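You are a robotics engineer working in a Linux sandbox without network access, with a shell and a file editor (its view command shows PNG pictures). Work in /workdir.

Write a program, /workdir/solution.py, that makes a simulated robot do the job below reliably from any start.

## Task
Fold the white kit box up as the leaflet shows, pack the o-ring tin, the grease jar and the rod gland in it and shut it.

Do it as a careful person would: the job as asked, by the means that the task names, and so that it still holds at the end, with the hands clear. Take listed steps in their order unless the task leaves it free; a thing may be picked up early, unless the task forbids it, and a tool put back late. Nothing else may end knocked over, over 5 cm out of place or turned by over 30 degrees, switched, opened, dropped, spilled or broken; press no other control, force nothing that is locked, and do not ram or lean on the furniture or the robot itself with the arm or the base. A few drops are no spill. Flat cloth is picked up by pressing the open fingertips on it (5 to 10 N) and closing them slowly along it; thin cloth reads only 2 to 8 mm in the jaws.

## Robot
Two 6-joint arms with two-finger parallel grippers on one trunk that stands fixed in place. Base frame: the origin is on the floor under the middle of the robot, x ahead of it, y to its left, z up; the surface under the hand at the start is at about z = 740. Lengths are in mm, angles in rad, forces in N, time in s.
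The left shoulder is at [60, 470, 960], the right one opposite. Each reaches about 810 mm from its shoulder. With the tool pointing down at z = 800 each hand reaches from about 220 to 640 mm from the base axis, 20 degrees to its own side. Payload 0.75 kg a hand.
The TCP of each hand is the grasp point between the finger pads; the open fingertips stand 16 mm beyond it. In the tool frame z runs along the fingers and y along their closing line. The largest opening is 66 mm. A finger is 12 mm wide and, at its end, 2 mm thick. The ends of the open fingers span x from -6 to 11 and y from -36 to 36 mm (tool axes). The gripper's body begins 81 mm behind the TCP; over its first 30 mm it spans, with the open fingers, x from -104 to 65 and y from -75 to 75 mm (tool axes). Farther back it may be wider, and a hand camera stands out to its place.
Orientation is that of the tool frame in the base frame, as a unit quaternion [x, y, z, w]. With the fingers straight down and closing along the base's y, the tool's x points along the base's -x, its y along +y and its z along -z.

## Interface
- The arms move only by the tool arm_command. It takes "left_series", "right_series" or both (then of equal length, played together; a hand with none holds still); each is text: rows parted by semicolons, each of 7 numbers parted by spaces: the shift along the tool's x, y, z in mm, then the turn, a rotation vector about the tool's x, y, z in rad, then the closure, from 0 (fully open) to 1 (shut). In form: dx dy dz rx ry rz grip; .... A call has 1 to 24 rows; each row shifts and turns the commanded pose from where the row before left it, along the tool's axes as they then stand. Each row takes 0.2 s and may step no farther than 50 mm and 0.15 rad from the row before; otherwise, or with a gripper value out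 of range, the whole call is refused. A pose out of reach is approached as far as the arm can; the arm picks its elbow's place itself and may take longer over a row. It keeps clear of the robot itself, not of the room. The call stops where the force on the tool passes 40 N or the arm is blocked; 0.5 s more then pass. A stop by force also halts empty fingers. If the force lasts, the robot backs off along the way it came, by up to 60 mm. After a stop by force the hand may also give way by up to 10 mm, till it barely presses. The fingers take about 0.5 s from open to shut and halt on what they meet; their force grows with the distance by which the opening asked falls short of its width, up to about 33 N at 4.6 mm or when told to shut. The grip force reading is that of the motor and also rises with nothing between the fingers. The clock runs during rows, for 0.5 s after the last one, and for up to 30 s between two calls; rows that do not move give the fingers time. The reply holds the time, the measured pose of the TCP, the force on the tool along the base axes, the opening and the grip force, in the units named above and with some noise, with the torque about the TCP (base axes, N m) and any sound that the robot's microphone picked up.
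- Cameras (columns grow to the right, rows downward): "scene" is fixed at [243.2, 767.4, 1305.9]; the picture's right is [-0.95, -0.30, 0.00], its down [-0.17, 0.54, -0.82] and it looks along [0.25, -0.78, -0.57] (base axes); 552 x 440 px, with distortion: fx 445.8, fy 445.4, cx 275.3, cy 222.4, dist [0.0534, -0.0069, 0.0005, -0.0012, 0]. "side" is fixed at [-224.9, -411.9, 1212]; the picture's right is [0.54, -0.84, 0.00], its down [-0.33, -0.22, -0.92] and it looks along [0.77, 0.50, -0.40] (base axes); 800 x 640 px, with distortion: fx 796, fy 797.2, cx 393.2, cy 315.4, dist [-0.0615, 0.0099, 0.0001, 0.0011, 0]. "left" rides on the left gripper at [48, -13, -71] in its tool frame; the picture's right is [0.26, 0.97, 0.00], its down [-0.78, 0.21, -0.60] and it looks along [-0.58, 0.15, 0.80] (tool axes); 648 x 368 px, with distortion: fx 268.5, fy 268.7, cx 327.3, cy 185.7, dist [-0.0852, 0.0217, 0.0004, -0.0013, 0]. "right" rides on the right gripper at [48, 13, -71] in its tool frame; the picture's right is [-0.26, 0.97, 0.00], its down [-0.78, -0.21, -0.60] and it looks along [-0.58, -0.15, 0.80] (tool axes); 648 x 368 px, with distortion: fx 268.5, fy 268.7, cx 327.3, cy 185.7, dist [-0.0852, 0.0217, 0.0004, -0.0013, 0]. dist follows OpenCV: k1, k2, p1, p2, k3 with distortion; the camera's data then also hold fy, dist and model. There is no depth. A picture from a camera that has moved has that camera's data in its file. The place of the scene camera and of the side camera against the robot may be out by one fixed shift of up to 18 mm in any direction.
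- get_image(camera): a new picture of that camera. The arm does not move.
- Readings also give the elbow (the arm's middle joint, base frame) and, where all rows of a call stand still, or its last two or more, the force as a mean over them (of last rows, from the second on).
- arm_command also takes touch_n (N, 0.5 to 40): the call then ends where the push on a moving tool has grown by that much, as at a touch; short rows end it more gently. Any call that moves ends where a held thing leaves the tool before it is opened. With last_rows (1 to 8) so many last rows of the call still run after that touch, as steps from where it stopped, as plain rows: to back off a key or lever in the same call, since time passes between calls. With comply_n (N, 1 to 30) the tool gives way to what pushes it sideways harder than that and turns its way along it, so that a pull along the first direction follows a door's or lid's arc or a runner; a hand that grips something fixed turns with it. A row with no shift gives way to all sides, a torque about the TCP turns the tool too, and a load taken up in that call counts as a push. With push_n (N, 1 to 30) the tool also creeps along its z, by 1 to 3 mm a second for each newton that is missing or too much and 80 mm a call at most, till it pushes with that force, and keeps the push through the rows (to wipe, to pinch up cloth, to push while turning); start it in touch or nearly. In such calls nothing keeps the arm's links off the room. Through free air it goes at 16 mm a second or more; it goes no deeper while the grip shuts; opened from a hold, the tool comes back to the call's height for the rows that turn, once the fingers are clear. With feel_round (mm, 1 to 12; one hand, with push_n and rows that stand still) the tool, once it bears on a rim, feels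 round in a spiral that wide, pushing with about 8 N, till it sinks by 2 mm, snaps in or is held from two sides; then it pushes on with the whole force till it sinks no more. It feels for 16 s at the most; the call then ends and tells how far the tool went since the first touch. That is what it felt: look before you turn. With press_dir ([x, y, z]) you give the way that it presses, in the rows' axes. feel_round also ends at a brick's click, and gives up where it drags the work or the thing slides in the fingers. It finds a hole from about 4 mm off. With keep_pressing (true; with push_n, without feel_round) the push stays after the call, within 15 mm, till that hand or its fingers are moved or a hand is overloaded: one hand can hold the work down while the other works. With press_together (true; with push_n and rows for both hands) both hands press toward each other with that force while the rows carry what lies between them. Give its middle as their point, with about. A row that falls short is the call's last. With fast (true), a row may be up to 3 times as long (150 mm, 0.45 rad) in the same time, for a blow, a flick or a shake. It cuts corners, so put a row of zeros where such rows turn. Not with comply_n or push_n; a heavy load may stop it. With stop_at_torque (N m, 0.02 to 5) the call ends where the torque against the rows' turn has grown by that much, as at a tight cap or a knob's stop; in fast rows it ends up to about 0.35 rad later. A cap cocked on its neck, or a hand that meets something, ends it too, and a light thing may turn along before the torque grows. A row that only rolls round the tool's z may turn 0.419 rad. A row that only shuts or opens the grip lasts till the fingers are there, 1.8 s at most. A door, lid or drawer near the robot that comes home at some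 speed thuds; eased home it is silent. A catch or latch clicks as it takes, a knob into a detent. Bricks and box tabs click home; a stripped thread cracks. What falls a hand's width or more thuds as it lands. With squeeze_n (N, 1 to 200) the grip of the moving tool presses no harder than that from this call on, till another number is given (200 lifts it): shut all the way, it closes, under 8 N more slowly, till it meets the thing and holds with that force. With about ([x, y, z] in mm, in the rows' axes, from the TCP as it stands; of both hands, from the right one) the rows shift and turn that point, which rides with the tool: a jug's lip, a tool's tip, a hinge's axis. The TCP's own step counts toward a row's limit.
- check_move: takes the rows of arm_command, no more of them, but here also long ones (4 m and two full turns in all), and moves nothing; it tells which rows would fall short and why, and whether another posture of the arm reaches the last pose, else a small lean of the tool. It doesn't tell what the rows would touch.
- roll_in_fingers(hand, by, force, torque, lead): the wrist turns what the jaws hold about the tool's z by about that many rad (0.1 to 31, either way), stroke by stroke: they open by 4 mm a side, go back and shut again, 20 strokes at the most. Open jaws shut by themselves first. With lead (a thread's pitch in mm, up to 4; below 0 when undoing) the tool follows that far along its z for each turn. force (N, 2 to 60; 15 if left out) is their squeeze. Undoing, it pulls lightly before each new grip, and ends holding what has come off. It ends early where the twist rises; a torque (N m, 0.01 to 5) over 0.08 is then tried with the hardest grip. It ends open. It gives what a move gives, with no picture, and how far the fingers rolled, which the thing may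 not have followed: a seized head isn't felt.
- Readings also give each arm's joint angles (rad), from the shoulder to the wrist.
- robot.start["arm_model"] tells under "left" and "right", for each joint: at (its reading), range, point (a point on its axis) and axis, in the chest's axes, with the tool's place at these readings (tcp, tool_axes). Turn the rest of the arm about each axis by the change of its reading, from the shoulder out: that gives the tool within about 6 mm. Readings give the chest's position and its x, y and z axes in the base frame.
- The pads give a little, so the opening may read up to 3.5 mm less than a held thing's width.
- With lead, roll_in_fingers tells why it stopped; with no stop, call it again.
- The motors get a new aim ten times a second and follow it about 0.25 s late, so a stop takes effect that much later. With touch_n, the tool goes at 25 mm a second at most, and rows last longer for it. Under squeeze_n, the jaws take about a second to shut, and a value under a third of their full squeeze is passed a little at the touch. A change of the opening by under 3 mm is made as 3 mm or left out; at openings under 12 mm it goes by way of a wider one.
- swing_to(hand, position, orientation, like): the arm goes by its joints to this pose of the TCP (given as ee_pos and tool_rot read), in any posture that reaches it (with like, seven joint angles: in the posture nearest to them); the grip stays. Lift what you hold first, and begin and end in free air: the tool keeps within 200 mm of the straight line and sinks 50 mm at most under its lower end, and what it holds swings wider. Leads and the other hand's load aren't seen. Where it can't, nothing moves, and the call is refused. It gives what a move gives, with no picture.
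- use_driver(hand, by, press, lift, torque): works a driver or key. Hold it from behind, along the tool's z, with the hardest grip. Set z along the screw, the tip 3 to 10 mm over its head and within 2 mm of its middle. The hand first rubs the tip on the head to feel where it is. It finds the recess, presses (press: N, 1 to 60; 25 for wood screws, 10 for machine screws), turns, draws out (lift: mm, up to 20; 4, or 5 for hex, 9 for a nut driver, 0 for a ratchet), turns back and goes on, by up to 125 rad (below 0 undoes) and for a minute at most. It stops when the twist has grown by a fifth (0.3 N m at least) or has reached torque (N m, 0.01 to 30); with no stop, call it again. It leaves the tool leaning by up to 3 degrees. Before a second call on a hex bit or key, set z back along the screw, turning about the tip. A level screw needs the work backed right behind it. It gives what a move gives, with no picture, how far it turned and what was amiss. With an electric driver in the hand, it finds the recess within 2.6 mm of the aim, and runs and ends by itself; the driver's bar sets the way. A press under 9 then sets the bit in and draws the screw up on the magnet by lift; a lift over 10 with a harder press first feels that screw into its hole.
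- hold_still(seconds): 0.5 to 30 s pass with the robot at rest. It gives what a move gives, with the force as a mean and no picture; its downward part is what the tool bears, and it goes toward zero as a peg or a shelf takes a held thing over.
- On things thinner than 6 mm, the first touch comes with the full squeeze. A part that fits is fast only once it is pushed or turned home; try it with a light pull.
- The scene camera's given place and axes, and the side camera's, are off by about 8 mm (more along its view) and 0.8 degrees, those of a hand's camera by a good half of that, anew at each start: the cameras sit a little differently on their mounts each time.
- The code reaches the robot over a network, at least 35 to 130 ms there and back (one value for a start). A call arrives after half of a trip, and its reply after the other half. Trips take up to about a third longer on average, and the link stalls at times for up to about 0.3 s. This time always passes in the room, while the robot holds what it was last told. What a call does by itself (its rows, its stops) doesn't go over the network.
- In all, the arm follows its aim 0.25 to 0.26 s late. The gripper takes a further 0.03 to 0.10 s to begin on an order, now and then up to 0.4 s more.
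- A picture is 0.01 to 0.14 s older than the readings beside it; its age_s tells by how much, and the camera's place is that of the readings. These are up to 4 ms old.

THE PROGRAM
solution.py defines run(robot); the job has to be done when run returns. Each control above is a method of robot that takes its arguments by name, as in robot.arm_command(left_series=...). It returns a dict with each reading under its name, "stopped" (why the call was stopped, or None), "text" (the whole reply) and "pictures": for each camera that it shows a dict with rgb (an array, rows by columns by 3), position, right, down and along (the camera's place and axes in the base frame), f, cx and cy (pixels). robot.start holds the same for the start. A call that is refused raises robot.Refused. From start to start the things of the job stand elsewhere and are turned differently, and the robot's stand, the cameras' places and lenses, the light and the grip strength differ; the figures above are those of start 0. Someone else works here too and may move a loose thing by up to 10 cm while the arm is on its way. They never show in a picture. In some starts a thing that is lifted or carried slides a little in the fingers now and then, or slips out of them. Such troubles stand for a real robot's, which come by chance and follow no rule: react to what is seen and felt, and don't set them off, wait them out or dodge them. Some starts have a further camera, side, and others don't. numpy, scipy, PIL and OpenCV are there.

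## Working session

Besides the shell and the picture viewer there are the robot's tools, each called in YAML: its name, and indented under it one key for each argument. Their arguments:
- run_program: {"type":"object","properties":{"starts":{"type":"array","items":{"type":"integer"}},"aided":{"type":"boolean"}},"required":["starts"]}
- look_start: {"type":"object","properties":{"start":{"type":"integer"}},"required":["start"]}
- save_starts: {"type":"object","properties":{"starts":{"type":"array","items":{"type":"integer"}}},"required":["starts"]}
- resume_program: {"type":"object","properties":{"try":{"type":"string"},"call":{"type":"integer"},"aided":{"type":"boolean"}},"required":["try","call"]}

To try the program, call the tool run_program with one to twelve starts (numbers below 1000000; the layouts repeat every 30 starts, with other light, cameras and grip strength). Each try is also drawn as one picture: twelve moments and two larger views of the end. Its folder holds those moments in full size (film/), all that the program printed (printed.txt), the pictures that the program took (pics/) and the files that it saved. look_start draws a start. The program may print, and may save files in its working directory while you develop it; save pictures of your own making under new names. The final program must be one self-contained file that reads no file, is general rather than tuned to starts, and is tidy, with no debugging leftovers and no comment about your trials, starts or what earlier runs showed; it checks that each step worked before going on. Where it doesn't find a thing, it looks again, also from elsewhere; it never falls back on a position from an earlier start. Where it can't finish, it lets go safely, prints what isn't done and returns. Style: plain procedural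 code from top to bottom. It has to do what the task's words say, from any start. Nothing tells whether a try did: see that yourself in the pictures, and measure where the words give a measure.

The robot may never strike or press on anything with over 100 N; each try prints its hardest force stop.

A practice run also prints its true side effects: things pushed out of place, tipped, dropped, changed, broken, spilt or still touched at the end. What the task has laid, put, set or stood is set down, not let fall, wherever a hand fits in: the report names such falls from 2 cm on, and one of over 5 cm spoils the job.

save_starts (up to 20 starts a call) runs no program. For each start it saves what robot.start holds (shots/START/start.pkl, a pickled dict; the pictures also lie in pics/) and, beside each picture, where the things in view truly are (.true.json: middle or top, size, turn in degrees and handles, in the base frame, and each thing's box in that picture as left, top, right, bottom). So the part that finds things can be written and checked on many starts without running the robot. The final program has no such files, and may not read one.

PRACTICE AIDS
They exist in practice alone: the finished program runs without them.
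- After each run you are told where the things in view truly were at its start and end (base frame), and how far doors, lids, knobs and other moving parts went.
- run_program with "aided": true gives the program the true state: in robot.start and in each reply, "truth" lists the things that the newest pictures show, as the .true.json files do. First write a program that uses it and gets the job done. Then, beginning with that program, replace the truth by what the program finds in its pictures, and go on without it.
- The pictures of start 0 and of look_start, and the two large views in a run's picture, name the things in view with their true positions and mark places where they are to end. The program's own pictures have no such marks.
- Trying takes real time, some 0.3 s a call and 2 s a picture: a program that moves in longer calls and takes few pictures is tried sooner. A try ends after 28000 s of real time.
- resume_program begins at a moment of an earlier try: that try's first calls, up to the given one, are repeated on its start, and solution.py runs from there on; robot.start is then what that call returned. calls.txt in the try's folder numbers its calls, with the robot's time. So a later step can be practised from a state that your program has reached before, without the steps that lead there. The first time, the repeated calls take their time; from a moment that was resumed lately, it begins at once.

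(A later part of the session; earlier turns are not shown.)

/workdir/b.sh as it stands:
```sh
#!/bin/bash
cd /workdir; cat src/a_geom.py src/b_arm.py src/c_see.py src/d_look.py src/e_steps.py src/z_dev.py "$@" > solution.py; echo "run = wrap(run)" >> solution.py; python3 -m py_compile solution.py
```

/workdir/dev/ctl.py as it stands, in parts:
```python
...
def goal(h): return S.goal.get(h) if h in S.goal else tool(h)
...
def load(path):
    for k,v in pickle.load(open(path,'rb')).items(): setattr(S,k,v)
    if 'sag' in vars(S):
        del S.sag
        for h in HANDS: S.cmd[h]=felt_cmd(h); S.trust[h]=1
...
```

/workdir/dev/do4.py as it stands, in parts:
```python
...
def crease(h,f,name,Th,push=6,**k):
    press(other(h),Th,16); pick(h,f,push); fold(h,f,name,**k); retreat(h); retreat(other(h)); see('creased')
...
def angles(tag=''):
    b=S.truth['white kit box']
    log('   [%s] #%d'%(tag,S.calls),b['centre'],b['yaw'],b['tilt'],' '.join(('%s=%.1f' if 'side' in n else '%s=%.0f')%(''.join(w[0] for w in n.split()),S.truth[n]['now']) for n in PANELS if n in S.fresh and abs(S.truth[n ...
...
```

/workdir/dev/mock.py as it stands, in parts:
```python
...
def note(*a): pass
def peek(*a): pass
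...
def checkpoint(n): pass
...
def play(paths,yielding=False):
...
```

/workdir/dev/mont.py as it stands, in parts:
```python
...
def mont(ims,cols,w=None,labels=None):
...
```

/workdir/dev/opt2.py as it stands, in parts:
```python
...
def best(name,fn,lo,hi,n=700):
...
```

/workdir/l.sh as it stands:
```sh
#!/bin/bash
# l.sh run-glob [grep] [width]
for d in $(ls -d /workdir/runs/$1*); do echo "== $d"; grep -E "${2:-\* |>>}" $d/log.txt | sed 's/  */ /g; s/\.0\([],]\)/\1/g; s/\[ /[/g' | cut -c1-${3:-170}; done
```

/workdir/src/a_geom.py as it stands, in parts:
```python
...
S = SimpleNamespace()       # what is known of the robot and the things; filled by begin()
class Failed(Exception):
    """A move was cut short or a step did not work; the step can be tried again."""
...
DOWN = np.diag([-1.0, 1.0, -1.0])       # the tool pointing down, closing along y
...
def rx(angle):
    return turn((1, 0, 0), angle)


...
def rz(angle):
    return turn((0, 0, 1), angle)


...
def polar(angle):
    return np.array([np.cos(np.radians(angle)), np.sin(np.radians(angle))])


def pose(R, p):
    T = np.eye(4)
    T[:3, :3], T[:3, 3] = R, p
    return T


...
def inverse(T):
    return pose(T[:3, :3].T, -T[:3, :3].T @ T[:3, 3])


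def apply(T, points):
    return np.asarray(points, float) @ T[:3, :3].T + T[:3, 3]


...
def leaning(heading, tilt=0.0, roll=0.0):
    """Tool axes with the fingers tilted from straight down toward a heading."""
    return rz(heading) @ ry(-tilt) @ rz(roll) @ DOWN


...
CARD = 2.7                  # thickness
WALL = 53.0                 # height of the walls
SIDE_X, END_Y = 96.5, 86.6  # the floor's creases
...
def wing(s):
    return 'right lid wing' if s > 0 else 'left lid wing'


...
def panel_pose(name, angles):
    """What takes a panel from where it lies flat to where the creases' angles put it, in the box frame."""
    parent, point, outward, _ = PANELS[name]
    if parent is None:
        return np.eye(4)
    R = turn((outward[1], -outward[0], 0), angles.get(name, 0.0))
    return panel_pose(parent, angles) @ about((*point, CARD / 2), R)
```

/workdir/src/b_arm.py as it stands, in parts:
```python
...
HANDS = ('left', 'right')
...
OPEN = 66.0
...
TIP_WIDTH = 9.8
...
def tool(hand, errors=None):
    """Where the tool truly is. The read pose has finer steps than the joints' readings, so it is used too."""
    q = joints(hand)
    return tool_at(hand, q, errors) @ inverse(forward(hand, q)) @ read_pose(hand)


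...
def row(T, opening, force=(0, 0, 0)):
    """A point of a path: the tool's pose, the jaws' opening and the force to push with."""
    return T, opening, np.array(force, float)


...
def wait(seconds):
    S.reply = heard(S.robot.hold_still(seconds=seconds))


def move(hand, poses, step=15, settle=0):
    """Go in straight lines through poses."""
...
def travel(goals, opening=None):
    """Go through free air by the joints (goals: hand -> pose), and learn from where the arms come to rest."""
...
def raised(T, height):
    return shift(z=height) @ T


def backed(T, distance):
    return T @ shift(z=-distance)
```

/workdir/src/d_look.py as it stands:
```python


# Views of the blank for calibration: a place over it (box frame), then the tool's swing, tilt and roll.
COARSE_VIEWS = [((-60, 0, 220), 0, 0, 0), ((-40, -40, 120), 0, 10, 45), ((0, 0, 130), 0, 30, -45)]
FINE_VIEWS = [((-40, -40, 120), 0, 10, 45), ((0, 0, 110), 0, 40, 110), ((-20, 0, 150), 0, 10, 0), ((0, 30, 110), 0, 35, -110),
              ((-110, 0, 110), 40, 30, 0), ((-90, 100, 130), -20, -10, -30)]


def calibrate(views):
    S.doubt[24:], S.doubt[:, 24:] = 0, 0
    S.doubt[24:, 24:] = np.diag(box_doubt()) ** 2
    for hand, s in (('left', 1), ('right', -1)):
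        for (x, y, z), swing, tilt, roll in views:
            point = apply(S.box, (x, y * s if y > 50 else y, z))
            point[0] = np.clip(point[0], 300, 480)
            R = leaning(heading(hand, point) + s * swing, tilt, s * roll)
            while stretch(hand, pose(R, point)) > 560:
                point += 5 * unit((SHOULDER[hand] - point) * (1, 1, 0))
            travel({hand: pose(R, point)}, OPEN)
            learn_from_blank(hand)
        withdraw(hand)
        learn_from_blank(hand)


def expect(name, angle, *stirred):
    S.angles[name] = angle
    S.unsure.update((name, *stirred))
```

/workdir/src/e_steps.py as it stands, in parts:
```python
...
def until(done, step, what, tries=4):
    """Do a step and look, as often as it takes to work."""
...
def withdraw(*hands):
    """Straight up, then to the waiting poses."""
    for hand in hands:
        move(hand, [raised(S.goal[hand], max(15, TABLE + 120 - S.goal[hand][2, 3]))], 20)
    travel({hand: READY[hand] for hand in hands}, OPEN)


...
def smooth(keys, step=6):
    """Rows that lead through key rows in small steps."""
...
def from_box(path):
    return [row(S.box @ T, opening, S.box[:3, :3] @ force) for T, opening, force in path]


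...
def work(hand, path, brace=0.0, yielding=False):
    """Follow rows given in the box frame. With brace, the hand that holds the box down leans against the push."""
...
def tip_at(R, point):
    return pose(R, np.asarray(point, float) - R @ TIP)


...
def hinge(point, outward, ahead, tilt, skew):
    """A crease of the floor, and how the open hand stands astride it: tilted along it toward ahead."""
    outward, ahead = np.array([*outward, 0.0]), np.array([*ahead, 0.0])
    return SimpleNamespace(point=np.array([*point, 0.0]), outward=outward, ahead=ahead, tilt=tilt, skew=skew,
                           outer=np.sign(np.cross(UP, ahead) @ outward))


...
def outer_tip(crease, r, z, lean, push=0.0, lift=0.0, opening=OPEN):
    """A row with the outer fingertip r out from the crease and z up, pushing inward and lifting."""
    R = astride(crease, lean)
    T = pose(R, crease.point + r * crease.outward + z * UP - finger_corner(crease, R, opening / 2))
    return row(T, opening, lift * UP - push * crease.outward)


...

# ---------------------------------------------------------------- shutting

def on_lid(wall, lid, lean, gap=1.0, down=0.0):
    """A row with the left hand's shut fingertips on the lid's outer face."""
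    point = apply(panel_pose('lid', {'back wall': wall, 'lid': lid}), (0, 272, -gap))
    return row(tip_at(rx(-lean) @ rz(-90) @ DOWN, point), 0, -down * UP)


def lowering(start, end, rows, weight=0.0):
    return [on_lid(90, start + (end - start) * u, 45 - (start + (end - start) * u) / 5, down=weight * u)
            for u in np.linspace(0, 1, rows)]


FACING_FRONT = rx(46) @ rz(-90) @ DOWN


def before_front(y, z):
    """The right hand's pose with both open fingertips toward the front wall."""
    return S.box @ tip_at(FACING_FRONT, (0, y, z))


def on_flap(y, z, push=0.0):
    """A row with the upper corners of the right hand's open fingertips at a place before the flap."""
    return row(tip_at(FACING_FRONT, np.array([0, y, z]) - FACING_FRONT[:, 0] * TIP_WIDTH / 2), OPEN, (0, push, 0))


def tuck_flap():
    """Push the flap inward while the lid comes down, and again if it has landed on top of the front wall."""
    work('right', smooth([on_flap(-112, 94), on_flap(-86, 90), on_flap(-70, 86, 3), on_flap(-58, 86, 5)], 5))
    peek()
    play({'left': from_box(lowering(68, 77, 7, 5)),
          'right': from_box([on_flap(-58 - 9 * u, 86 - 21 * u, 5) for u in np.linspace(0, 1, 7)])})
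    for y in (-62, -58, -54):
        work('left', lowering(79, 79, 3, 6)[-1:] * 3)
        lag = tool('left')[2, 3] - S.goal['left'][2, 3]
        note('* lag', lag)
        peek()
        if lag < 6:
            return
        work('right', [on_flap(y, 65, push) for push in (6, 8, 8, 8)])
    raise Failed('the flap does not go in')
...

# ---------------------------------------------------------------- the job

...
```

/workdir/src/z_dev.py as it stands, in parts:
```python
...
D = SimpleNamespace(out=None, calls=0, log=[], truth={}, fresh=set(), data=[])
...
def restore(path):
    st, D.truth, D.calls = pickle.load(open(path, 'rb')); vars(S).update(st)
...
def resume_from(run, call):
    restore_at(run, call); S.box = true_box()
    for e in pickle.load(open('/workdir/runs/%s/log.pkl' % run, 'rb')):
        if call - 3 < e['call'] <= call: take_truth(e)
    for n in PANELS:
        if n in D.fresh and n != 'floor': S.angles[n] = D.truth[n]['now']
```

View /workdir/runs/060_start9/film.png

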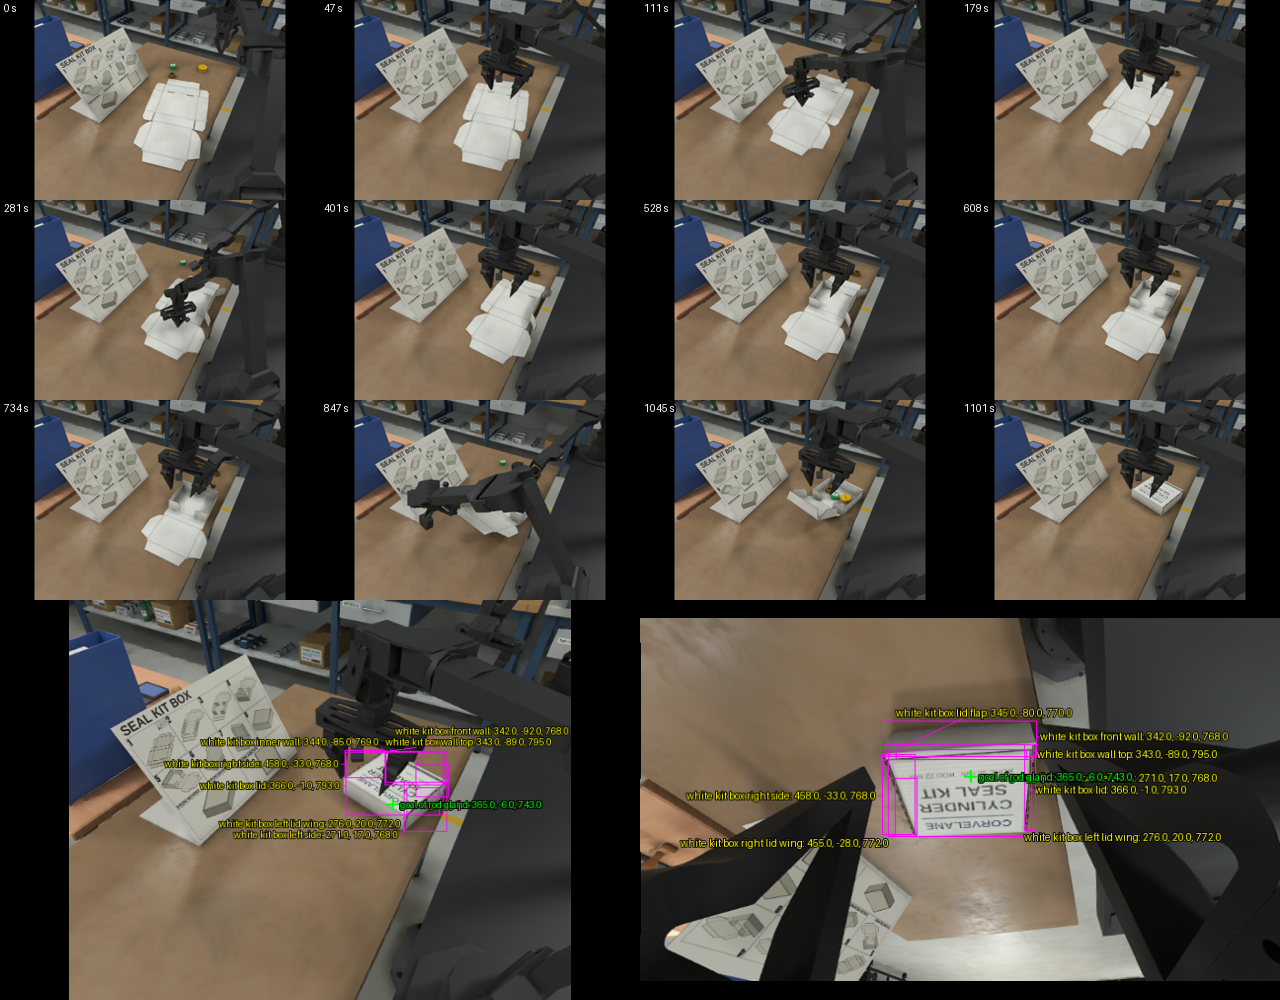

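```bash
cd /workdir && ./l.sh 062_start12 "shut_lid|tuck|lag|truth peek|truth look|>>" 170 | tail -27; cat dev/mock.py
```

```text
#608 * truth look [365, -9, 741] -15.0 0 fw=90 wt=88 iw=91 lf=71 rs=90 rfe=90 rlw=88 ls=90 lfe=90 llw=90 o(316,-6,754|0) g(373,3,755|0) r(545,-263,751|0)
#631 * truth look [365, -9, 741] -15.0 0 fw=90 wt=88 iw=91 lf=71 rs=90 rfe=90 rlw=88 ls=90 lfe=90 llw=90 o(316,-6,754|0) g(373,3,755|0) r(414,-32,754|0)
#633 shut_lid/travel r t=1135 at [0.6 -131.7 113.4] err [0.6 -0.4 0.5] F [1.8, 1.1, 5.2] op 65.9 d 306
#634 shut_lid/move r t=1137 at [0.7 -102.4 46.3] err [0.7 0.1 1.2] F [-7.5, -8.8, 7.2] op 65.9 d 330
#635 shut_lid/travel l t=1140 at [-76.9 382. 259.4] err [-0.4 -0.2 -0.6] F [0.1, -0.1, 6] op 0.0 d 388
#636 shut_lid/travel l t=1143 at [-0.1 327.8 88.5] err [-0.1 -0.4 0.8] F [-11.6, -0.9, 6.3] op 0.0 d 447
#637 shut_lid/move l t=1144 at [-0.6 275.3 72.5] err [-0.6 0.2 -0.3] F [2.7, 1.5, 4.1] op 0.0 d 436
#639 shut_lid l t=1151 at [3.3 -20.8 134.8] err [3.3 2.3 1.3] F [-9.1, 14.5, 2] op 0.0 d 520
#640 shut_lid/move r t=1154 at [0.3 -136.5 99.2] err [0.3 -1. -1.9] F [-1.1, -0.7, -9.5] op 65.9 d 301
#641 shut_lid l t=1155 at [3.5 -28.3 122.7] err [3.5 1.2 1.5] F [-11.8, 15.8, 2.1] op 0.0 d 525
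#642 shut_lid/tuck_flap r t=1158 at [-0.1 -70.9 96.7] err [-0.1 4. 5.1] F [-9, -12.4, 4.1] op 65.9 d 352
#643 * truth peek [369, 4, 741] -15.0 0 fw=90 wt=88 iw=91 l=75 lf=94 rs=90 rfe=90 rlw=88 ls=90 lfe=90 llw=90 o(319,7,754|0) g(376,15,755|0) r(417,-20,754|0)
#644 shut_lid/tuck_flap l t=1160 at [3.7 -34.7 113.5] err [3.7 1.9 11.8] F [-9.5, 19.4, 21.5] op 0.0 d 530
#644 shut_lid/tuck_flap r t=1160 at [0.5 -80.9 74.8] err [0.5 3. 4.2] F [1, -1.8, 6.7] op 65.9 d 344
#645 shut_lid/tuck_flap l t=1162 at [5.1 -35.7 113.2] err [5.1 2. 16.1] F [-15, 26.4, 22] op 0.0 d 531
#645 * lag 16.080925215584216
#646 * truth peek [372, 4, 741] -15.0 0 fw=90 wt=94 iw=85 l=74 lf=90 rs=90 rfe=90 rlw=88 ls=90 lfe=90 llw=89 o(322,6,754|0) g(379,15,755|0) r(420,-21,754|0)
#647 shut_lid/tuck_flap r t=1163 at [4. -79.9 72.7] err [4. -1. 2.1] F [-14.4, -30, 13.6] op 65.9 d 349
#648 shut_lid/tuck_flap l t=1164 at [6.2 -34.9 113.1] err [6.2 2.8 16. ] F [-12.3, 24.2, 25] op 0.0 d 531
#648 * lag 15.98371943511404
#649 * truth peek [373, 4, 741] -16.0 0 fw=91 wt=94 iw=85 l=74 lf=92 rs=90 rfe=91 rlw=88 ls=90 lfe=91 llw=89 o(324,7,754|0) g(381,15,755|0) r(421,-21,754|0)
#650 shut_lid/tuck_flap r t=1166 at [5.9 -76.6 72. ] err [5.9 -1.7 1.4] F [-13, -28.5, 10.9] op 65.9 d 352
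#651 shut_lid/tuck_flap l t=1167 at [7.3 -33.6 113. ] err [7.3 4.1 15.9] F [-10.1, 22.5, 23.7] op 0.0 d 531
#651 * lag 15.875527514958208
#652 * truth peek [375, 5, 741] -16.0 0 fw=91 wt=94 iw=85 l=74 lf=96 rs=90 rfe=91 rlw=88 ls=90 lfe=91 llw=89 o(325,8,754|0) g(382,16,755|0) r(423,-21,754|0)
#653 shut_lid/tuck_flap r t=1168 at [-1.4 -62.9 76.6] err [-1.4 8. 5.9] F [-8.3, -8.3, 4.3] op 65.9 d 355
#665 * truth look [375, 13, 741] -16.0 0 fw=90 wt=94 iw=85 l=88 lf=90 rs=90 rfe=90 rlw=88 ls=90 lbe=90 lfe=90 llw=89 o(325,15,754|0) g(382,24,755|0) r(423,-13,754|0)
import sys,pickle,json,glob,traceback
from scipy.spatial import cKDTree, ConvexHull
for f in sorted(glob.glob('/workdir/src/[a-e]_*.py')): exec(open(f).read())
np.set_printoptions(precision=0,suppress=True,linewidth=200)
BODY=[((-32,32),(-75,75),(-92,-81)),((-108,-55),(-25,25),(-138,-92)),((-60,-25),(-18,18),(-135,-110)),((28,65),(-22,22),(-92,-66)),((-28,28),(-32,32),(-225,-92))]
def corners(b): return np.array([[x,y,z] for x in b[0] for y in b[1] for z in b[2]],float)
def fingerhull(s): return np.array([(x,s*yy,z) for x,yy,z in[(-2.1,0,16),(7.7,0,16),(7.7,2,16),(-2.1,2,16),(-27,6,-50),(23,6,-50),(23,28,-50),(-27,28,-50),(-22,5,-81),(20,5,-81),(20,28,-81),(-22,28,-81)]])
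def surf(V,st):
    out=[]
    for t in ConvexHull(V).simplices:
        a,b,c=V[t]; n=int(max(np.linalg.norm(a-b),np.linalg.norm(a-c),np.linalg.norm(c-b))/st)+1
        out+=[a+(b-a)*i/n+(c-a)*j/n for i in range(n+1) for j in range(n+1-i)]
    P=np.array(out); return P[np.unique(np.round(P/st),axis=0,return_index=True)[1]]
BP=np.vstack([surf(corners(b),14) for b in BODY]); FP={s:surf(fingerhull(s),10) for s in(1,-1)}
def handpts(T,op): return apply(T,np.vstack([BP]+[FP[s]+[0,s*op/2,0] for s in(1,-1)]))
GR={}
for n,(_,_,_,P) in PANELS.items():
    G=np.stack(np.meshgrid(np.arange(P[:,0].min(),P[:,0].max()+.1,6),np.arange(P[:,1].min(),P[:,1].max()+.1,6)),-1).reshape(-1,2)
    G=G[[cv2.pointPolygonTest(P.astype(np.float32),tuple(map(float,g)),False)>=0 for g in G]]; GR[n]=np.c_[G,np.full(len(G),1.35)]
def boxpts(): return np.vstack([apply(S.box@panel_pose(n,S.angles),G) for n,G in GR.items()])
def plate(P): return np.linalg.norm(np.maximum(np.c_[P[:,0]-180,np.maximum(P[:,2]-833,783-P[:,2])],0),axis=1).min()
def leaflet(P): return ((630+(P[:,2]-740)*0.36-P[:,0])*0.94).min()
class Mock:
    t=0
    def reply(s):
        r={'stopped':None,'text':'click','time_s':s.t}
        for h in HANDS:
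            T=S.goal[h]; q=backward(h,T); r[h+'_joint angles']=np.insert(q,2,0); r[h+'_ee_pos']=T[:3,3]; r[h+'_tool_rot']=Rotation.from_matrix(T[:3,:3]).as_quat(); r[h+'_opening']=58; r[h+'_grip_force']=0
        return r
    def arm_command(s,**k):
        for a,v in k.items():
            if a.endswith('series'):
                R=np.array([[float(x) for x in r.split()] for r in v.split(';')]); assert len(R)<=24 and np.linalg.norm(R[:,:3],axis=1).max()<=50 and np.linalg.norm(R[:,3:6],axis=1).max()<=.15 and R[:,6].min()>=0 and R[:,6].max()<=1,R; n=len(R)
        s.t+=.2*n+.6; return s.reply()
    def hold_still(s,seconds): s.t+=seconds; return s.reply()
def note(*a): pass
def peek(*a): pass
SQ = 11
def checkpoint(n): pass
def look():
    for s in (1,-1):
        for e in (1,-1):
            if S.angles[side(s)]>80 and S.angles[ear(s,e)]==0: S.angles[ear(s,e)]=-25
def glance(h): pass
def find_items(): pass
def find_item_below(n): pass
def learn_from_blank(h): pass
def box_doubt(): return [1,1,1]
def bare_table(name, point): return float(point[1] > -290 and point[0] > 330 and point[0] < 575)
def pinch(*a): jaws(a[0],0)
_jaws=jaws
def jaws(h,op,*a,**k):
    _jaws(h,op,*a,**k); f=sys._getframe(1).f_locals; return ITEMS[f['name']][0] if f.get('name') in ITEMS else 58
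def survey():
    travel(READY); calibrate(COARSE_VIEWS)
_play=play; STAT={}
def play(paths,yielding=False):
    who=[f.name for f in traceback.extract_stack()[:-1] if f.name not in('work','until','<lambda>','run','<module>')]; tr=who[-1]=='travel'; who='/'.join(who[1:] or who)
    KB=cKDTree(boxpts()) if tr else None
    for h,p in paths.items():
        o=other(h); po=paths.get(o,[row(S.goal[o],S.opening[o])]); m={}; Q=np.degrees([backward(h,S.goal[h])]+[backward(h,T) for T,_,_ in p])
        m['d']=580-max(stretch(h,T) for T,_,_ in p); m['q5']=min(Q[:,4].min()-12,124-Q[:,4].max()); m['q46']=170-abs(Q[:,[3,5]]).max(); m['jump']=20-abs(np.diff(Q,axis=0)).max(); m['q2']=min(68-Q[:,1].max(),Q[:,1].min()+100)
        for i in list(range(0,len(p),2))+[len(p)-1]:
            P=handpts(*p[i][:2]); up=lambda k,v:m.__setitem__(k,min(m.get(k,1e9),v))
            up('plate',plate(P)-15); up('leaf',leaflet(P)-15); up('hand',cKDTree(handpts(*po[min(i,len(po)-1)][:2])).query(P[::2],distance_upper_bound=80)[0].min()-25)
            if tr: up('box',KB.query(P,distance_upper_bound=60)[0].min()-15)
            if not any(w in who for w in('pick_up','put_down')):
                for n,c in S.items.items():
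                    if not in_box(n): up('item',np.hypot(np.maximum(np.linalg.norm(P[:,:2]-c[:2],axis=1)-ITEMS[n][0]/2,0),np.maximum(P[:,2]-764,0)).min()-8)
        for k,v in m.items():
            if v<0: STAT.setdefault((who,h[0],k),{})[CUR]=min(v,STAT.get((who,h[0],k),{}).get(CUR,0))
    _play(paths,yielding)
_park=park
def park(n):
    a=S.items[n].copy(); t=best_grip(n); _park(n); print('   park',n,a[:2],S.items[n][:2],np.round(t))
_begin=begin
def begin(r):
    _begin(r); S.box=on_table(*TR['white kit box']['centre'][:2],TR['white kit box']['yaw']); S.items={n:np.array([*TR[n]['centre'][:2],740.]) for n in ITEMS}
for CUR in [int(a) for a in sys.argv[1:]] or range(30):
    TR={t['name']:t for f in glob.glob(f'/workdir/shots/{CUR}/pics/*.true.json') for t in json.load(open(f))['things']}
    r=Mock(); r.start=pickle.load(open(f'/workdir/shots/{CUR}/start.pkl','rb'))
    if any(n not in TR for n in ITEMS): print(CUR,'missing'); continue
    print(CUR); run(r); print('   t',r.t)
for k,v in STAT.items(): print(*k,{a:round(b) for a,b in v.items()} if len(v)<8 else (len(v),round(min(v.values()))))
```

```bash
cd /workdir && python3 - <<'EOF'
s=open('src/e_steps.py').read()
a=s.index('# ---------------------------------------------------------------- shutting'); b=s.index('# ---------------------------------------------------------------- the job')
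new='''# ---------------------------------------------------------------- shutting

BACK = hinge((0, END_Y), (0, 1), (1, 0), 0, 0)
FACING_FRONT = rx(46) @ rz(-90) @ DOWN


def behind_lid(wall, lid, reach, lean, push=0.0):
    """A row with the left hand's shut fingertips behind the lid, at a reach from its crease."""
    _, y, z = apply(panel_pose('lid', {'back wall': wall, 'lid': lid}), (0, 139.4 + reach, -3))
    return outer_tip(BACK, y - END_Y, z, lean, push, 0, 0)


def over_lid(lid, push=0.0, down=0.0):
    """A row with the open left hand astride the lid's crease: one fingertip behind the back wall, one on the lid."""
    lean = 83 - 0.7 * lid
    across, rise = OPEN * polar(lean)
    z = WALL + 1.2 + (CARD / 2 + (across - CARD / 2) * polar(lid)[0]) / polar(lid)[1] - rise
    return outer_tip(BACK, CARD / 2, z, lean, push, -down)


def before_front(y, z):
    """The right hand's pose with both open fingertips toward the front wall."""
    return S.box @ tip_at(FACING_FRONT, (0, y, z))


def on_flap(lid, flap, push=0.0):
    """A row with the upper corners of the right hand's open fingertips on the flap."""
    point = apply(panel_pose('lid flap', {'back wall': 90, 'lid': lid, 'lid flap': flap}), (0, 329, 0))
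    return row(tip_at(FACING_FRONT, point - FACING_FRONT[:, 0] * TIP_WIDTH / 2), OPEN, (0, push, 0))


def swing_lid_over():
    """The left hand stands the back wall up and lowers the lid most of the way, while the right one backs the box."""
    wall, lid = S.angles['back wall'], S.angles['lid']
    stop = before_front(-89, 36)
    travel({'right': raised(backed(stop, 40), 40)}, OPEN)
    move('right', [backed(stop, 15), stop], 10)
    reach = 133 if wall < 45 else 40
    start = S.box @ behind_lid(wall - 1000 / (reach + WALL), lid, reach, 68)[0]
    travel({'left': pose(leaning(-90, 35), (390, 380, 1000))}, 0)
    travel({'left': backed(start, 55)})
    move('left', [start])
    for name in ('back wall', 'lid', 'lid flap', wing(1), wing(-1)):
        expect(name, 90)
    path = [behind_lid(wall + (90 - wall) * u, lid, reach - (reach + 4) * u ** 2, 68 - 8 * u, 4 * u) for u in np.linspace(0, 1, 24)]
    work('left', path)
    peek()
    work('left', smooth([path[-1], over_lid(33, 4)], 4) + [over_lid(a, 2, 3) for a in np.linspace(36, 69, 12)])


def tuck_flap():
    """The right fingertips bend the flap inward and draw it down behind the front wall; the left hand backs the box."""
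    move('right', [before_front(-122, 42), before_front(-122, 92)], 10)
    peek()
    work('right', [on_flap(69, a, max(0, a - 70) / 7) for a in np.linspace(52, 112, 13)], 0.7)
    peek()
    play({'left': from_box([over_lid(a, 4, 4) for a in np.linspace(69, 80, 9)]),
          'right': from_box([on_flap(a, 112, 6) for a in np.linspace(69, 77.5, 9)])})
    peek()
    play({'left': from_box([over_lid(81, 4 - k, 7) for k in np.linspace(0, 4, 9)]),
          'right': from_box(smooth([on_flap(77.5, 112, 6), row(inverse(S.box) @ before_front(-100, 68), OPEN)], 4))})
    work('left', [over_lid(a, 0, 8) for a in (82, 84, 84)])
    lag = tool('left')[2, 3] - S.goal['left'][2, 3]
    note('* lag', lag)
    peek()
    if lag > 6:
        raise Failed('the flap does not go in')


def shut_lid():
    swing_lid_over()
    checkpoint('over')
    tuck_flap()
    work('left', [over_lid(a, 0, 12) for a in (86, 88, 90, 92, 92)])
    wait(3)
    peek()
    move('left', [backed(S.goal['left'], 40)], 5)
    move('right', [backed(S.goal['right'], 30)])
    withdraw('left', 'right')


'''
s=s[:a]+new+s[b:]
open('src/e_steps.py','w').write(s)
EOF
python3 dev/mock.py 0 2>&1 | tail -20
cat > src/x.py <<'EOF'

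def run(robot):
    S.robot, S.reply = robot, robot.start
    key = round(robot.start['time_s'])
    import glob
    for f in sorted(glob.glob('/workdir/runs/06[02]_start*/packed.pkl')):
        st, _, call = pickle.load(open(f, 'rb'))
        L = pickle.load(open(f.replace('packed', 'log'), 'rb'))
        e = [e for e in L if e['call'] == call]
        if e and abs(e[0]['reply']['left_ee_pos'][0] - robot.start['left_ee_pos'][0]) < .25 and abs(e[0]['reply']['right_ee_pos'][2] - robot.start['right_ee_pos'][2]) < .25 and abs(e[0]['reply']['time_s'] - key) < 6: break
    else: raise RuntimeError
    note('* from', f); restore(f); D.cams = ['scene']
    try: until(lambda: S.angles['back wall'] > 82 and S.angles['lid'] > 90, shut_lid, 'shutting the lid', 2)
    except GiveUp: pass
EOF
./b.sh src/y_truth.py src/x.py; grep -H "saved packed" runs/06[02]*/log.txt
```

```text
raise_side/lever_up/both r hand {0: -2}
raise_side/lever_up/withdraw/move r hand {0: -7}
raise_side/lever_up/both l q5 {0: -4}
raise_side/lever_up/both l jump {0: -11}
raise_side/lever_up/both r q5 {0: -2}
raise_side/lever_up/both r jump {0: -2}
raise_side/lever_up/withdraw/move l q5 {0: -3}
raise_side/lever_up/withdraw/move r q5 {0: -1}
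raise_side/stand_side/hold_down/come_down/move r q5 {0: -1}
raise_side/stand_side/hold_down r q5 {0: -2}
raise_side/stand_side/fold_over r q5 {0: -2}
raise_side/stand_side/withdraw/move r q5 {0: -2}
turn_ear r d {0: -6}
fold_front_wall/stand_front_wall r hand {0: -1}
fold_front_wall/break_wall_top r jump {0: -12}
fold_front_wall/break_wall_top r hand {0: -7}
fold_front_wall/break_wall_top l hand {0: -7}
fold_front_wall/roll_inner_wall r hand {0: -2}
pack_and_check/pack/pick_up/move r leaf {0: -20}
pack_and_check/pack/put_down/move r leaf {0: -15}
runs/060_start0/log.txt:#661 * saved packed
runs/060_start21/log.txt:#612 * saved packed
runs/060_start3/log.txt:#653 * saved packed
runs/060_start9/log.txt:#573 * saved packed
runs/062_start1/log.txt:#628 * saved packed
runs/062_start12/log.txt:#631 * saved packed
runs/062_start26/log.txt:#633 * saved packed
```

resume_program:
  try: "060_start3"
  call: 653
  aided: true

```text
start 3: the program crashed; ended at 1183 s after 0 calls; force stops 0; side effects: none; picture: runs/063_start3/film.png
truly, at the start (base frame, mm): white kit box middle [405.0, 93.0, 741.0], turned 8.0 degrees; o-ring tin middle [538.0, -180.0, 751.0], turned -177.0 degrees; white kit box inside top [405.0, 94.0, 743.0], turned 8.0 degrees; grease jar middle [359.0, -160.0, 752.0], turned 95.0 degrees; rod gland middle [637.0, -136.0, 751.0], turned 161.0 degrees; white kit box inner wall middle [431.0, -78.0, 741.0], turned to -0.0 degrees (shut 90.0, open 0.0); white kit box left side middle [284.0, 74.0, 741.0], turned to 0.0 degrees (shut 90.0, open 0.0); white kit box wall top middle [426.0, -49.0, 741.0], turned to -0.0 degrees (shut 90.0, open 0.0); white kit box left front ear middle [300.0, -37.0, 741.0], turned to -0.0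 degrees (shut 90.0, open 0.0); white kit box front wall middle [422.0, -19.0, 741.0], turned to -0.0 degrees (shut 90.0, open 0.0); white kit box left back ear middle [267.0, 186.0, 741.0], turned to 0.0 degrees (shut 90.0, open 0.0); white kit box back wall middle [389.0, 205.0, 741.0], turned to -0.0 degrees (shut 90.0, open 0.0); white kit box right front ear middle [544.0, -1.0, 741.0], turned to -0.0 degrees (shut 90.0, open 0.0); white kit box left lid wing middle [261.0, 298.0, 741.0], turned to 0.0 degrees (shut 90.0, open 0.0); white kit box right side middle [527.0, 111.0, 741.0], turned to 0.0 degrees (shut 90.0, open 0.0); white kit box lid middle [373.0, 311.0, 741.0], turned to 0.0 degrees (shut 90.0, open 0.0)
truly, at the end (base frame, mm): white kit box middle [363.0, -9.0, 741.0], turned -15.0 degrees; o-ring tin middle [314.0, -8.0, 754.0], turned 49.0 degrees; white kit box inside top [364.0, -7.0, 743.0], turned -15.0 degrees; grease jar middle [372.0, 1.0, 755.0], turned 34.0 degrees; rod gland middle [411.0, -32.0, 754.0], turned 158.0 degrees; white kit box lid flap middle [431.0, 249.0, 876.0], turned to 69.4 degrees (shut 90.0, open 0.0); white kit box wall top middle [342.0, -90.0, 795.0], turned to 87.1 degrees (shut 90.0, open 0.0); white kit box left lid wing middle [323.0, 202.0, 831.0], turned to 89.4 degrees (shut 90.0, open 0.0); white kit box front wall middle [341.0, -93.0, 768.0], turned to 89.5 degrees (shut 90.0, open 0.0); white kit box inner wall middle [343.0, -86.0, 769.0], turned to 92.1 degrees (shut 90.0, open 0.0); white kit box lid middle [415.0, 186.0, 812.0], turned to -0.8 degrees (shut 90.0, open 0.0); white kit box left side middle [270.0, 16.0, 768.0], turned to 90.2 degrees (shut 90.0, open 0.0); white kit box right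 lid wing middle [502.0, 155.0, 831.0], turned to 87.6 degrees (shut 90.0, open 0.0); white kit box right side middle [457.0, -34.0, 768.0], turned to 90.0 degrees (shut 90.0, open 0.0); white kit box left back ear middle [320.0, 89.0, 768.0], turned to 89.2 degrees (shut 90.0, open 0.0); white kit box back wall middle [391.0, 97.0, 756.0], turned to 31.9 degrees (shut 90.0, open 0.0)
truly, parts that move: white kit box inner wall turns from 90 (shut) to 0 (open) degrees: -0 at the start, -0 to 92.1 on the way, 92.1 at the end; white kit box left side turns from 90 (shut) to 0 (open) degrees: 0 at the start, 0 to 90.2 on the way, 90.2 at the end; white kit box wall top turns from 90 (shut) to 0 (open) degrees: -0 at the start, -0 to 87.1 on the way, 87.1 at the end; white kit box left front ear turns from 90 (shut) to 0 (open) degrees: -0 at the start, -0 to -0 on the way, -0 at the end; white kit box front wall turns from 90 (shut) to 0 (open) degrees: -0 at the start, -0 to 89.5 on the way, 89.5 at the end; white kit box left back ear turns from 90 (shut) to 0 (open) degrees: 0 at the start, 0 to 89.2 on the way, 89.2 at the end; white kit box back wall turns from 90 (shut) to 0 (open) degrees: -0 at the start, -0 to 31.9 on the way, 31.9 at the end; white kit box right front ear turns from 90 (shut) to 0 (open) degrees: -0 at the start, -0 to -0 on the way, -0 at the end
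Traceback (most recent call last):
  File "solution.py", line 1450, in run
    try: main(Spy(robot))
         ~~~~^^^^^^^^^^^^
  File "solution.py", line 1506, in run
    else: raise RuntimeError
          ^^^^^^^^^^^^^^^^^^
RuntimeError
```

```bash
cd /workdir && cat >> src/z_dev.py <<'EOF'
def auto_resume(robot, pattern):
    """Find the picture call of an earlier run that this resume begins at, and restore the state that followed it."""
    import glob
    S.robot, S.reply = robot, robot.start; best = []
    for f in glob.glob('/workdir/runs/%s/log.pkl' % pattern):
        for e in pickle.load(open(f, 'rb')):
            r = e['reply']; dt = robot.start['time_s'] - r['time_s']
            if -1 < dt < 40: best.append((sum(np.linalg.norm(np.subtract(r[h + '_ee_pos'], robot.start[h + '_ee_pos'])) for h in HANDS) + dt / 10 - e['call'] * 1e-6, f.split('/')[-2], e['call']))
    _, run, call = min(best); note('* from', run, call, _)
    resume_from(run, call); S.reply = robot.start
EOF
cat > src/x.py <<'EOF'

def run(robot):
    auto_resume(robot, '06[02]_start*')
    try: until(lambda: S.angles['back wall'] > 82 and S.angles['lid'] > 90, shut_lid, 'shutting the lid', 2)
    except GiveUp: pass
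EOF
./b.sh src/y_truth.py src/x.py
```

```text
(no output)
```

resume_program:
  try: "060_start3"
  call: 653
  aided: true

```text
start 3: the program ran to its end; ended at 1242 s after 33 calls; force stops 0; side effects: kit gland on the floor; kit box lid is still touched; picture: runs/064_start3/film.png
truly, at the start (base frame, mm): white kit box middle [405.0, 93.0, 741.0], turned 8.0 degrees; o-ring tin middle [538.0, -180.0, 751.0], turned -177.0 degrees; white kit box inside top [405.0, 94.0, 743.0], turned 8.0 degrees; grease jar middle [359.0, -160.0, 752.0], turned 95.0 degrees; rod gland middle [637.0, -136.0, 751.0], turned 161.0 degrees; white kit box inner wall middle [431.0, -78.0, 741.0], turned to -0.0 degrees (shut 90.0, open 0.0); white kit box left side middle [284.0, 74.0, 741.0], turned to 0.0 degrees (shut 90.0, open 0.0); white kit box wall top middle [426.0, -49.0, 741.0], turned to -0.0 degrees (shut 90.0, open 0.0); white kit box left front ear middle [300.0, -37.0, 741.0], turned to -0.0 degrees (shut 90.0, open 0.0); white kit box front wall middle [422.0, -19.0, 741.0], turned to -0.0 degrees (shut 90.0, open 0.0); white kit box left back ear middle [267.0, 186.0, 741.0], turned to 0.0 degrees (shut 90.0, open 0.0); white kit box back wall middle [389.0, 205.0, 741.0], turned to -0.0 degrees (shut 90.0, open 0.0); white kit box right front ear middle [544.0, -1.0, 741.0], turned to -0.0 degrees (shut 90.0, open 0.0); white kit box left lid wing middle [261.0, 298.0, 741.0], turned to 0.0 degrees (shut 90.0, open 0.0); white kit box right side middle [527.0, 111.0, 741.0], turned to 0.0 degrees (shut 90.0, open 0.0); white kit box lid middle [373.0, 311.0, 741.0], turned to 0.0 degrees (shut 90.0, open 0.0)
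truly, at the end (base frame, mm): white kit box middle [308.0, 322.0, 901.0], turned -93.0 degrees; o-ring tin middle [292.0, 390.0, 848.0], turned 69.0 degrees; white kit box inside top [307.0, 322.0, 903.0], turned -93.0 degrees; grease jar middle [288.0, 343.0, 845.0], turned 78.0 degrees; rod gland middle [108.0, 323.0, 11.0], turned -30.0 degrees; white kit box back wall middle [306.0, 327.0, 1011.0], turned to 31.2 degrees (shut 90.0, open 0.0); white kit box lid middle [253.0, 334.0, 1105.0], turned to 5.6 degrees (shut 90.0, open 0.0); white kit box right back ear middle [286.0, 260.0, 989.0], turned to 90.3 degrees (shut 90.0, open 0.0); white kit box left back ear middle [294.0, 394.0, 983.0], turned to 90.5 degrees (shut 90.0, open 0.0); white kit box right lid wing middle [228.0, 242.0, 1101.0], turned to 87.5 degrees (shut 90.0, open 0.0); white kit box left lid wing middle [239.0, 427.0, 1094.0], turned to 89.3 degrees (shut 90.0, open 0.0); white kit box right side middle [276.0, 228.0, 908.0], turned to 89.7 degrees (shut 90.0, open 0.0); white kit box lid flap middle [189.0, 341.0, 1171.0], turned to 69.3 degrees (shut 90.0, open 0.0); white kit box left side middle [287.0, 420.0, 900.0], turned to 89.9 degrees (shut 90.0, open 0.0); white kit box inner wall middle [273.0, 321.0, 825.0], turned to 91.9 degrees (shut 90.0, open 0.0); white kit box front wall middle [272.0, 321.0, 818.0], turned to 89.5 degrees (shut 90.0, open 0.0)
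truly, parts that move: white kit box inner wall turns from 90 (shut) to 0 (open) degrees: -0 at the start, -0 to 92.4 on the way, 91.9 at the end; white kit box left side turns from 90 (shut) to 0 (open) degrees: 0 at the start, 0 to 90.2 on the way, 89.9 at the end; white kit box wall top turns from 90 (shut) to 0 (open) degrees: -0 at the start, -0 to 87.3 on the way, 87.3 at the end; white kit box left front ear turns from 90 (shut) to 0 (open) degrees: -0 at the start, -0 to -0 on the way, -0 at the end; white kit box front wall turns from 90 (shut) to 0 (open) degrees: -0 at the start, -0 to 90.5 on the way, 89.5 at the end; white kit box left back ear turns from 90 (shut) to 0 (open) degrees: 0 at the start, 0 to 114 on the way, 90.5 at the end; white kit box back wall turns from 90 (shut) to 0 (open) degrees: -0 at the start, -0 to 91.3 on the way, 31.2 at the end; white kit box right front ear turns from 90 (shut) to 0 (open) degrees: -0 at the start, -0 to -0 on the way, -0 at the end
shutting the lid: a pose is out of reach; trying again
```

```bash
cd /workdir && ./l.sh 064 "." 150 | sed 's/ o(.*//; s/rs=90.*rlw/rlw/'
```

```text
== /workdir/runs/064_start3
#0 * from 060_start3 653 0.6235127386774375
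#655 shut_lid/swing_lid_over/travel r t=1191 at [-0.5 -132.4 112. ] err [-0.5 -1.1 -1. ] F [1.4, 1.5, 4.3] op 65.9 d 304
#656 shut_lid/swing_lid_over/move r t=1193 at [2.1 -104.2 45.2] err [2.1 -1.7 0. ] F [-5.3, -7.4, 7.9] op 65.9 d 329
#657 shut_lid/swing_lid_over/travel l t=1196 at [-75.9 383.4 258.5] err [-1.3 0.7 -1.5] F [1.6, -0.6, 6.7] op 0.0 d 388
#658 shut_lid/swing_lid_over/travel l t=1198 at [-2.1 320.8 104.1] err [0. -0.6 -1.3] F [-14.7, 0.7, 4.6] op 0.0 d 434
#659 shut_lid/swing_lid_over/move l t=1200 at [-1.8 270.9 86.4] err [0.3 0.4 1.6] F [6.4, 1.2, 4.3] op 0.0 d 424
#660 shut_lid/swing_lid_over l t=1205 at [-0.6 103.7 61.5] err [1.5 -1.1 3.4] F [-12.2, 13.2, 11.4] op 0.0 d 432
#661 * truth peek [364, -8, 741] -15.0 0 fw=90 wt=87 iw=92 bw=90 rlw=88 ls=90 lbe=90 llw=89
#662 shut_lid/swing_lid_over l t=1210 at [22.5 110.3 71.4] err [24.6 40.3 1. ] F [-3.9, 37, 9.1] op 64.0 d 460
#662 * saved over
#663 shut_lid/tuck_flap/move r t=1213 at [0.7 -143. 90.8] err [0.7 -7.5 -10.4] F [-0.3, -8.7, -11.3] op 65.9 d 300
#664 * truth peek [349, -52, 764] -14.0 4 fw=90 wt=87 iw=92 bw=91 l=7 rlw=88 ls=90 lbe=112 llw=89
#665 shut_lid/tuck_flap r t=1216 at [-0.8 -76. 95.9] err [-0.8 6. 6.2] F [-6.9, -8.4, 3.6] op 65.9 d 344
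#665 shut_lid/tuck_flap l t=1216 at [-2.6 72.9 67.1] err [-0.5 3. -3.3] F [4.5, 0.3, 12] op 0.0 d 460
#666 * truth peek [344, -41, 741] -15.0 0 fw=90 wt=87 iw=92 bw=78 l=18 rlw=88 ls=90 lbe=91 llw=89
#667 shut_lid/tuck_flap l t=1219 at [-6.4 64.7 58.4] err [-4.3 -1.1 -6.7] F [-11.6, 12.4, 2.1] op 65.9 d 473
#667 shut_lid/tuck_flap r t=1219 at [-0.6 -79.4 73.8] err [-0.6 5.4 6.9] F [2.4, 2.1, 5.2] op 65.9 d 342
#668 * truth peek [333, -67, 744] -15.0 1 fw=90 wt=87 iw=92 bw=87 l=10 rlw=88 ls=90 lbe=91 llw=89
#669 shut_lid/tuck_flap l t=1221 at [-6. 67.1 55.3] err [-3.9 1.6 -9.2] F [-5.9, 4.4, 5.8] op 65.9 d 474
#669 shut_lid/tuck_flap r t=1221 at [-0.5 -112.7 77.3] err [-0.5 0.8 0.1] F [8, 9.9, -9.6] op 65.9 d 317
#670 shut_lid/tuck_flap l t=1223 at [-5.6 67. 56.3] err [-3.5 2.6 -6.5] F [-14.2, 13.5, 10.8] op 65.9 d 478
#670 * lag -6.5422694820977085
#671 * truth peek [334, -67, 741] -15.0 0 fw=90 wt=87 iw=92 bw=86 l=10 rlw=88 ls=90 lbe=91 llw=89
#672 shut_lid l t=1224 at [-5.4 62.2 59.7] err [-3.3 0.4 1.6] F [-14.7, 14.1, 21.2] op 65.9 d 489
#674 * truth peek [334, -68, 741] -15.0 0 fw=90 wt=87 iw=92 bw=90 l=10 rlw=88 ls=90 lbe=91 llw=89
#675 shut_lid/move l t=1230 at [-2.6 74.7 94.8] err [-0.5 0.1 -1.3] F [13.2, -14.7, -5.9] op 65.9 d 486
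#676 shut_lid/move r t=1232 at [-0.9 -135.4 95.9] err [-0.9 -0.3 -2.1] F [7.7, 8.3, -9.2] op 65.9 d 300
#677 shut_lid/withdraw/move l t=1232 at [-2.4 76.7 117.9] err [-0.3 2.1 -2.1] F [-2.3, 2.1, -8.8] op 65.9 d 490
#678 shut_lid/withdraw/move r t=1234 at [1.8 -134. 119.4] err [1.8 1.1 -0.6] F [0.8, -1.7, -8.6] op 65.9 d 302
#680 >> ['heard: thud']
#680 shut_lid/withdraw/travel l t=1242 at [-118.5 309.2 310.3] err [-1.5 -0. 0.3] F [11, -6.8, 3.9] op 65.9 d 418
#680 shut_lid/withdraw/travel r t=1242 at [-25.9 -215.4 266.5] err [0.3 -0.3 1.5] F [0.9, 0.1, -8.5] op 65.9 d 394
#683 * truth look [308, 322, 901] -93.0 84 fw=90 wt=87 iw=92 bw=31 l=6 lf=69 rlw=88 ls=90 lbe=90 llw=89
#683 shut_lid/swing_lid_over/travel r t=1242 at [533. 2.1 266.5] err [0.3 0.2 1.5] F [0.9, 0.1, -8.5] op 65.9 d 394
#683 * print shutting the lid: a pose is out of reach; trying again
#686 * truth look [308, 322, 901] -93.0 84 fw=90 iw=92 bw=31 l=6 lf=69 rlw=88 ls=90 lbe=90 llw=89
#686 * end sim 1242 real 51 Sun Dec 27 10:46:05 2026
```

```bash
cd /workdir && ls runs/064_start3/pics | head -30; python3 - <<'EOF'
import cv2,glob,sys
sys.path.insert(0,'dev'); from mont import mont
fs=sorted(glob.glob('runs/064_start3/pics/*scene.png'))[1:7]
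cv2.imwrite('v/m.png',mont([cv2.imread(f)[90:330,230:500] for f in fs],3,520,[f[-13:-4] for f in fs]))
EOF
```

```text
715_scene.json
715_scene.png
723_scene.json
723_scene.png
726_scene.json
726_scene.png
728_scene.json
728_scene.png
730_scene.json
730_scene.png
733_scene.json
733_scene.png
736_scene.json
736_scene.png
743_left.json
743_left.png
744_right.json
744_right.png
745_scene.json
745_scene.png
746_left.json
746_left.png
747_right.json
747_right.png
748_scene.json
748_scene.png
```

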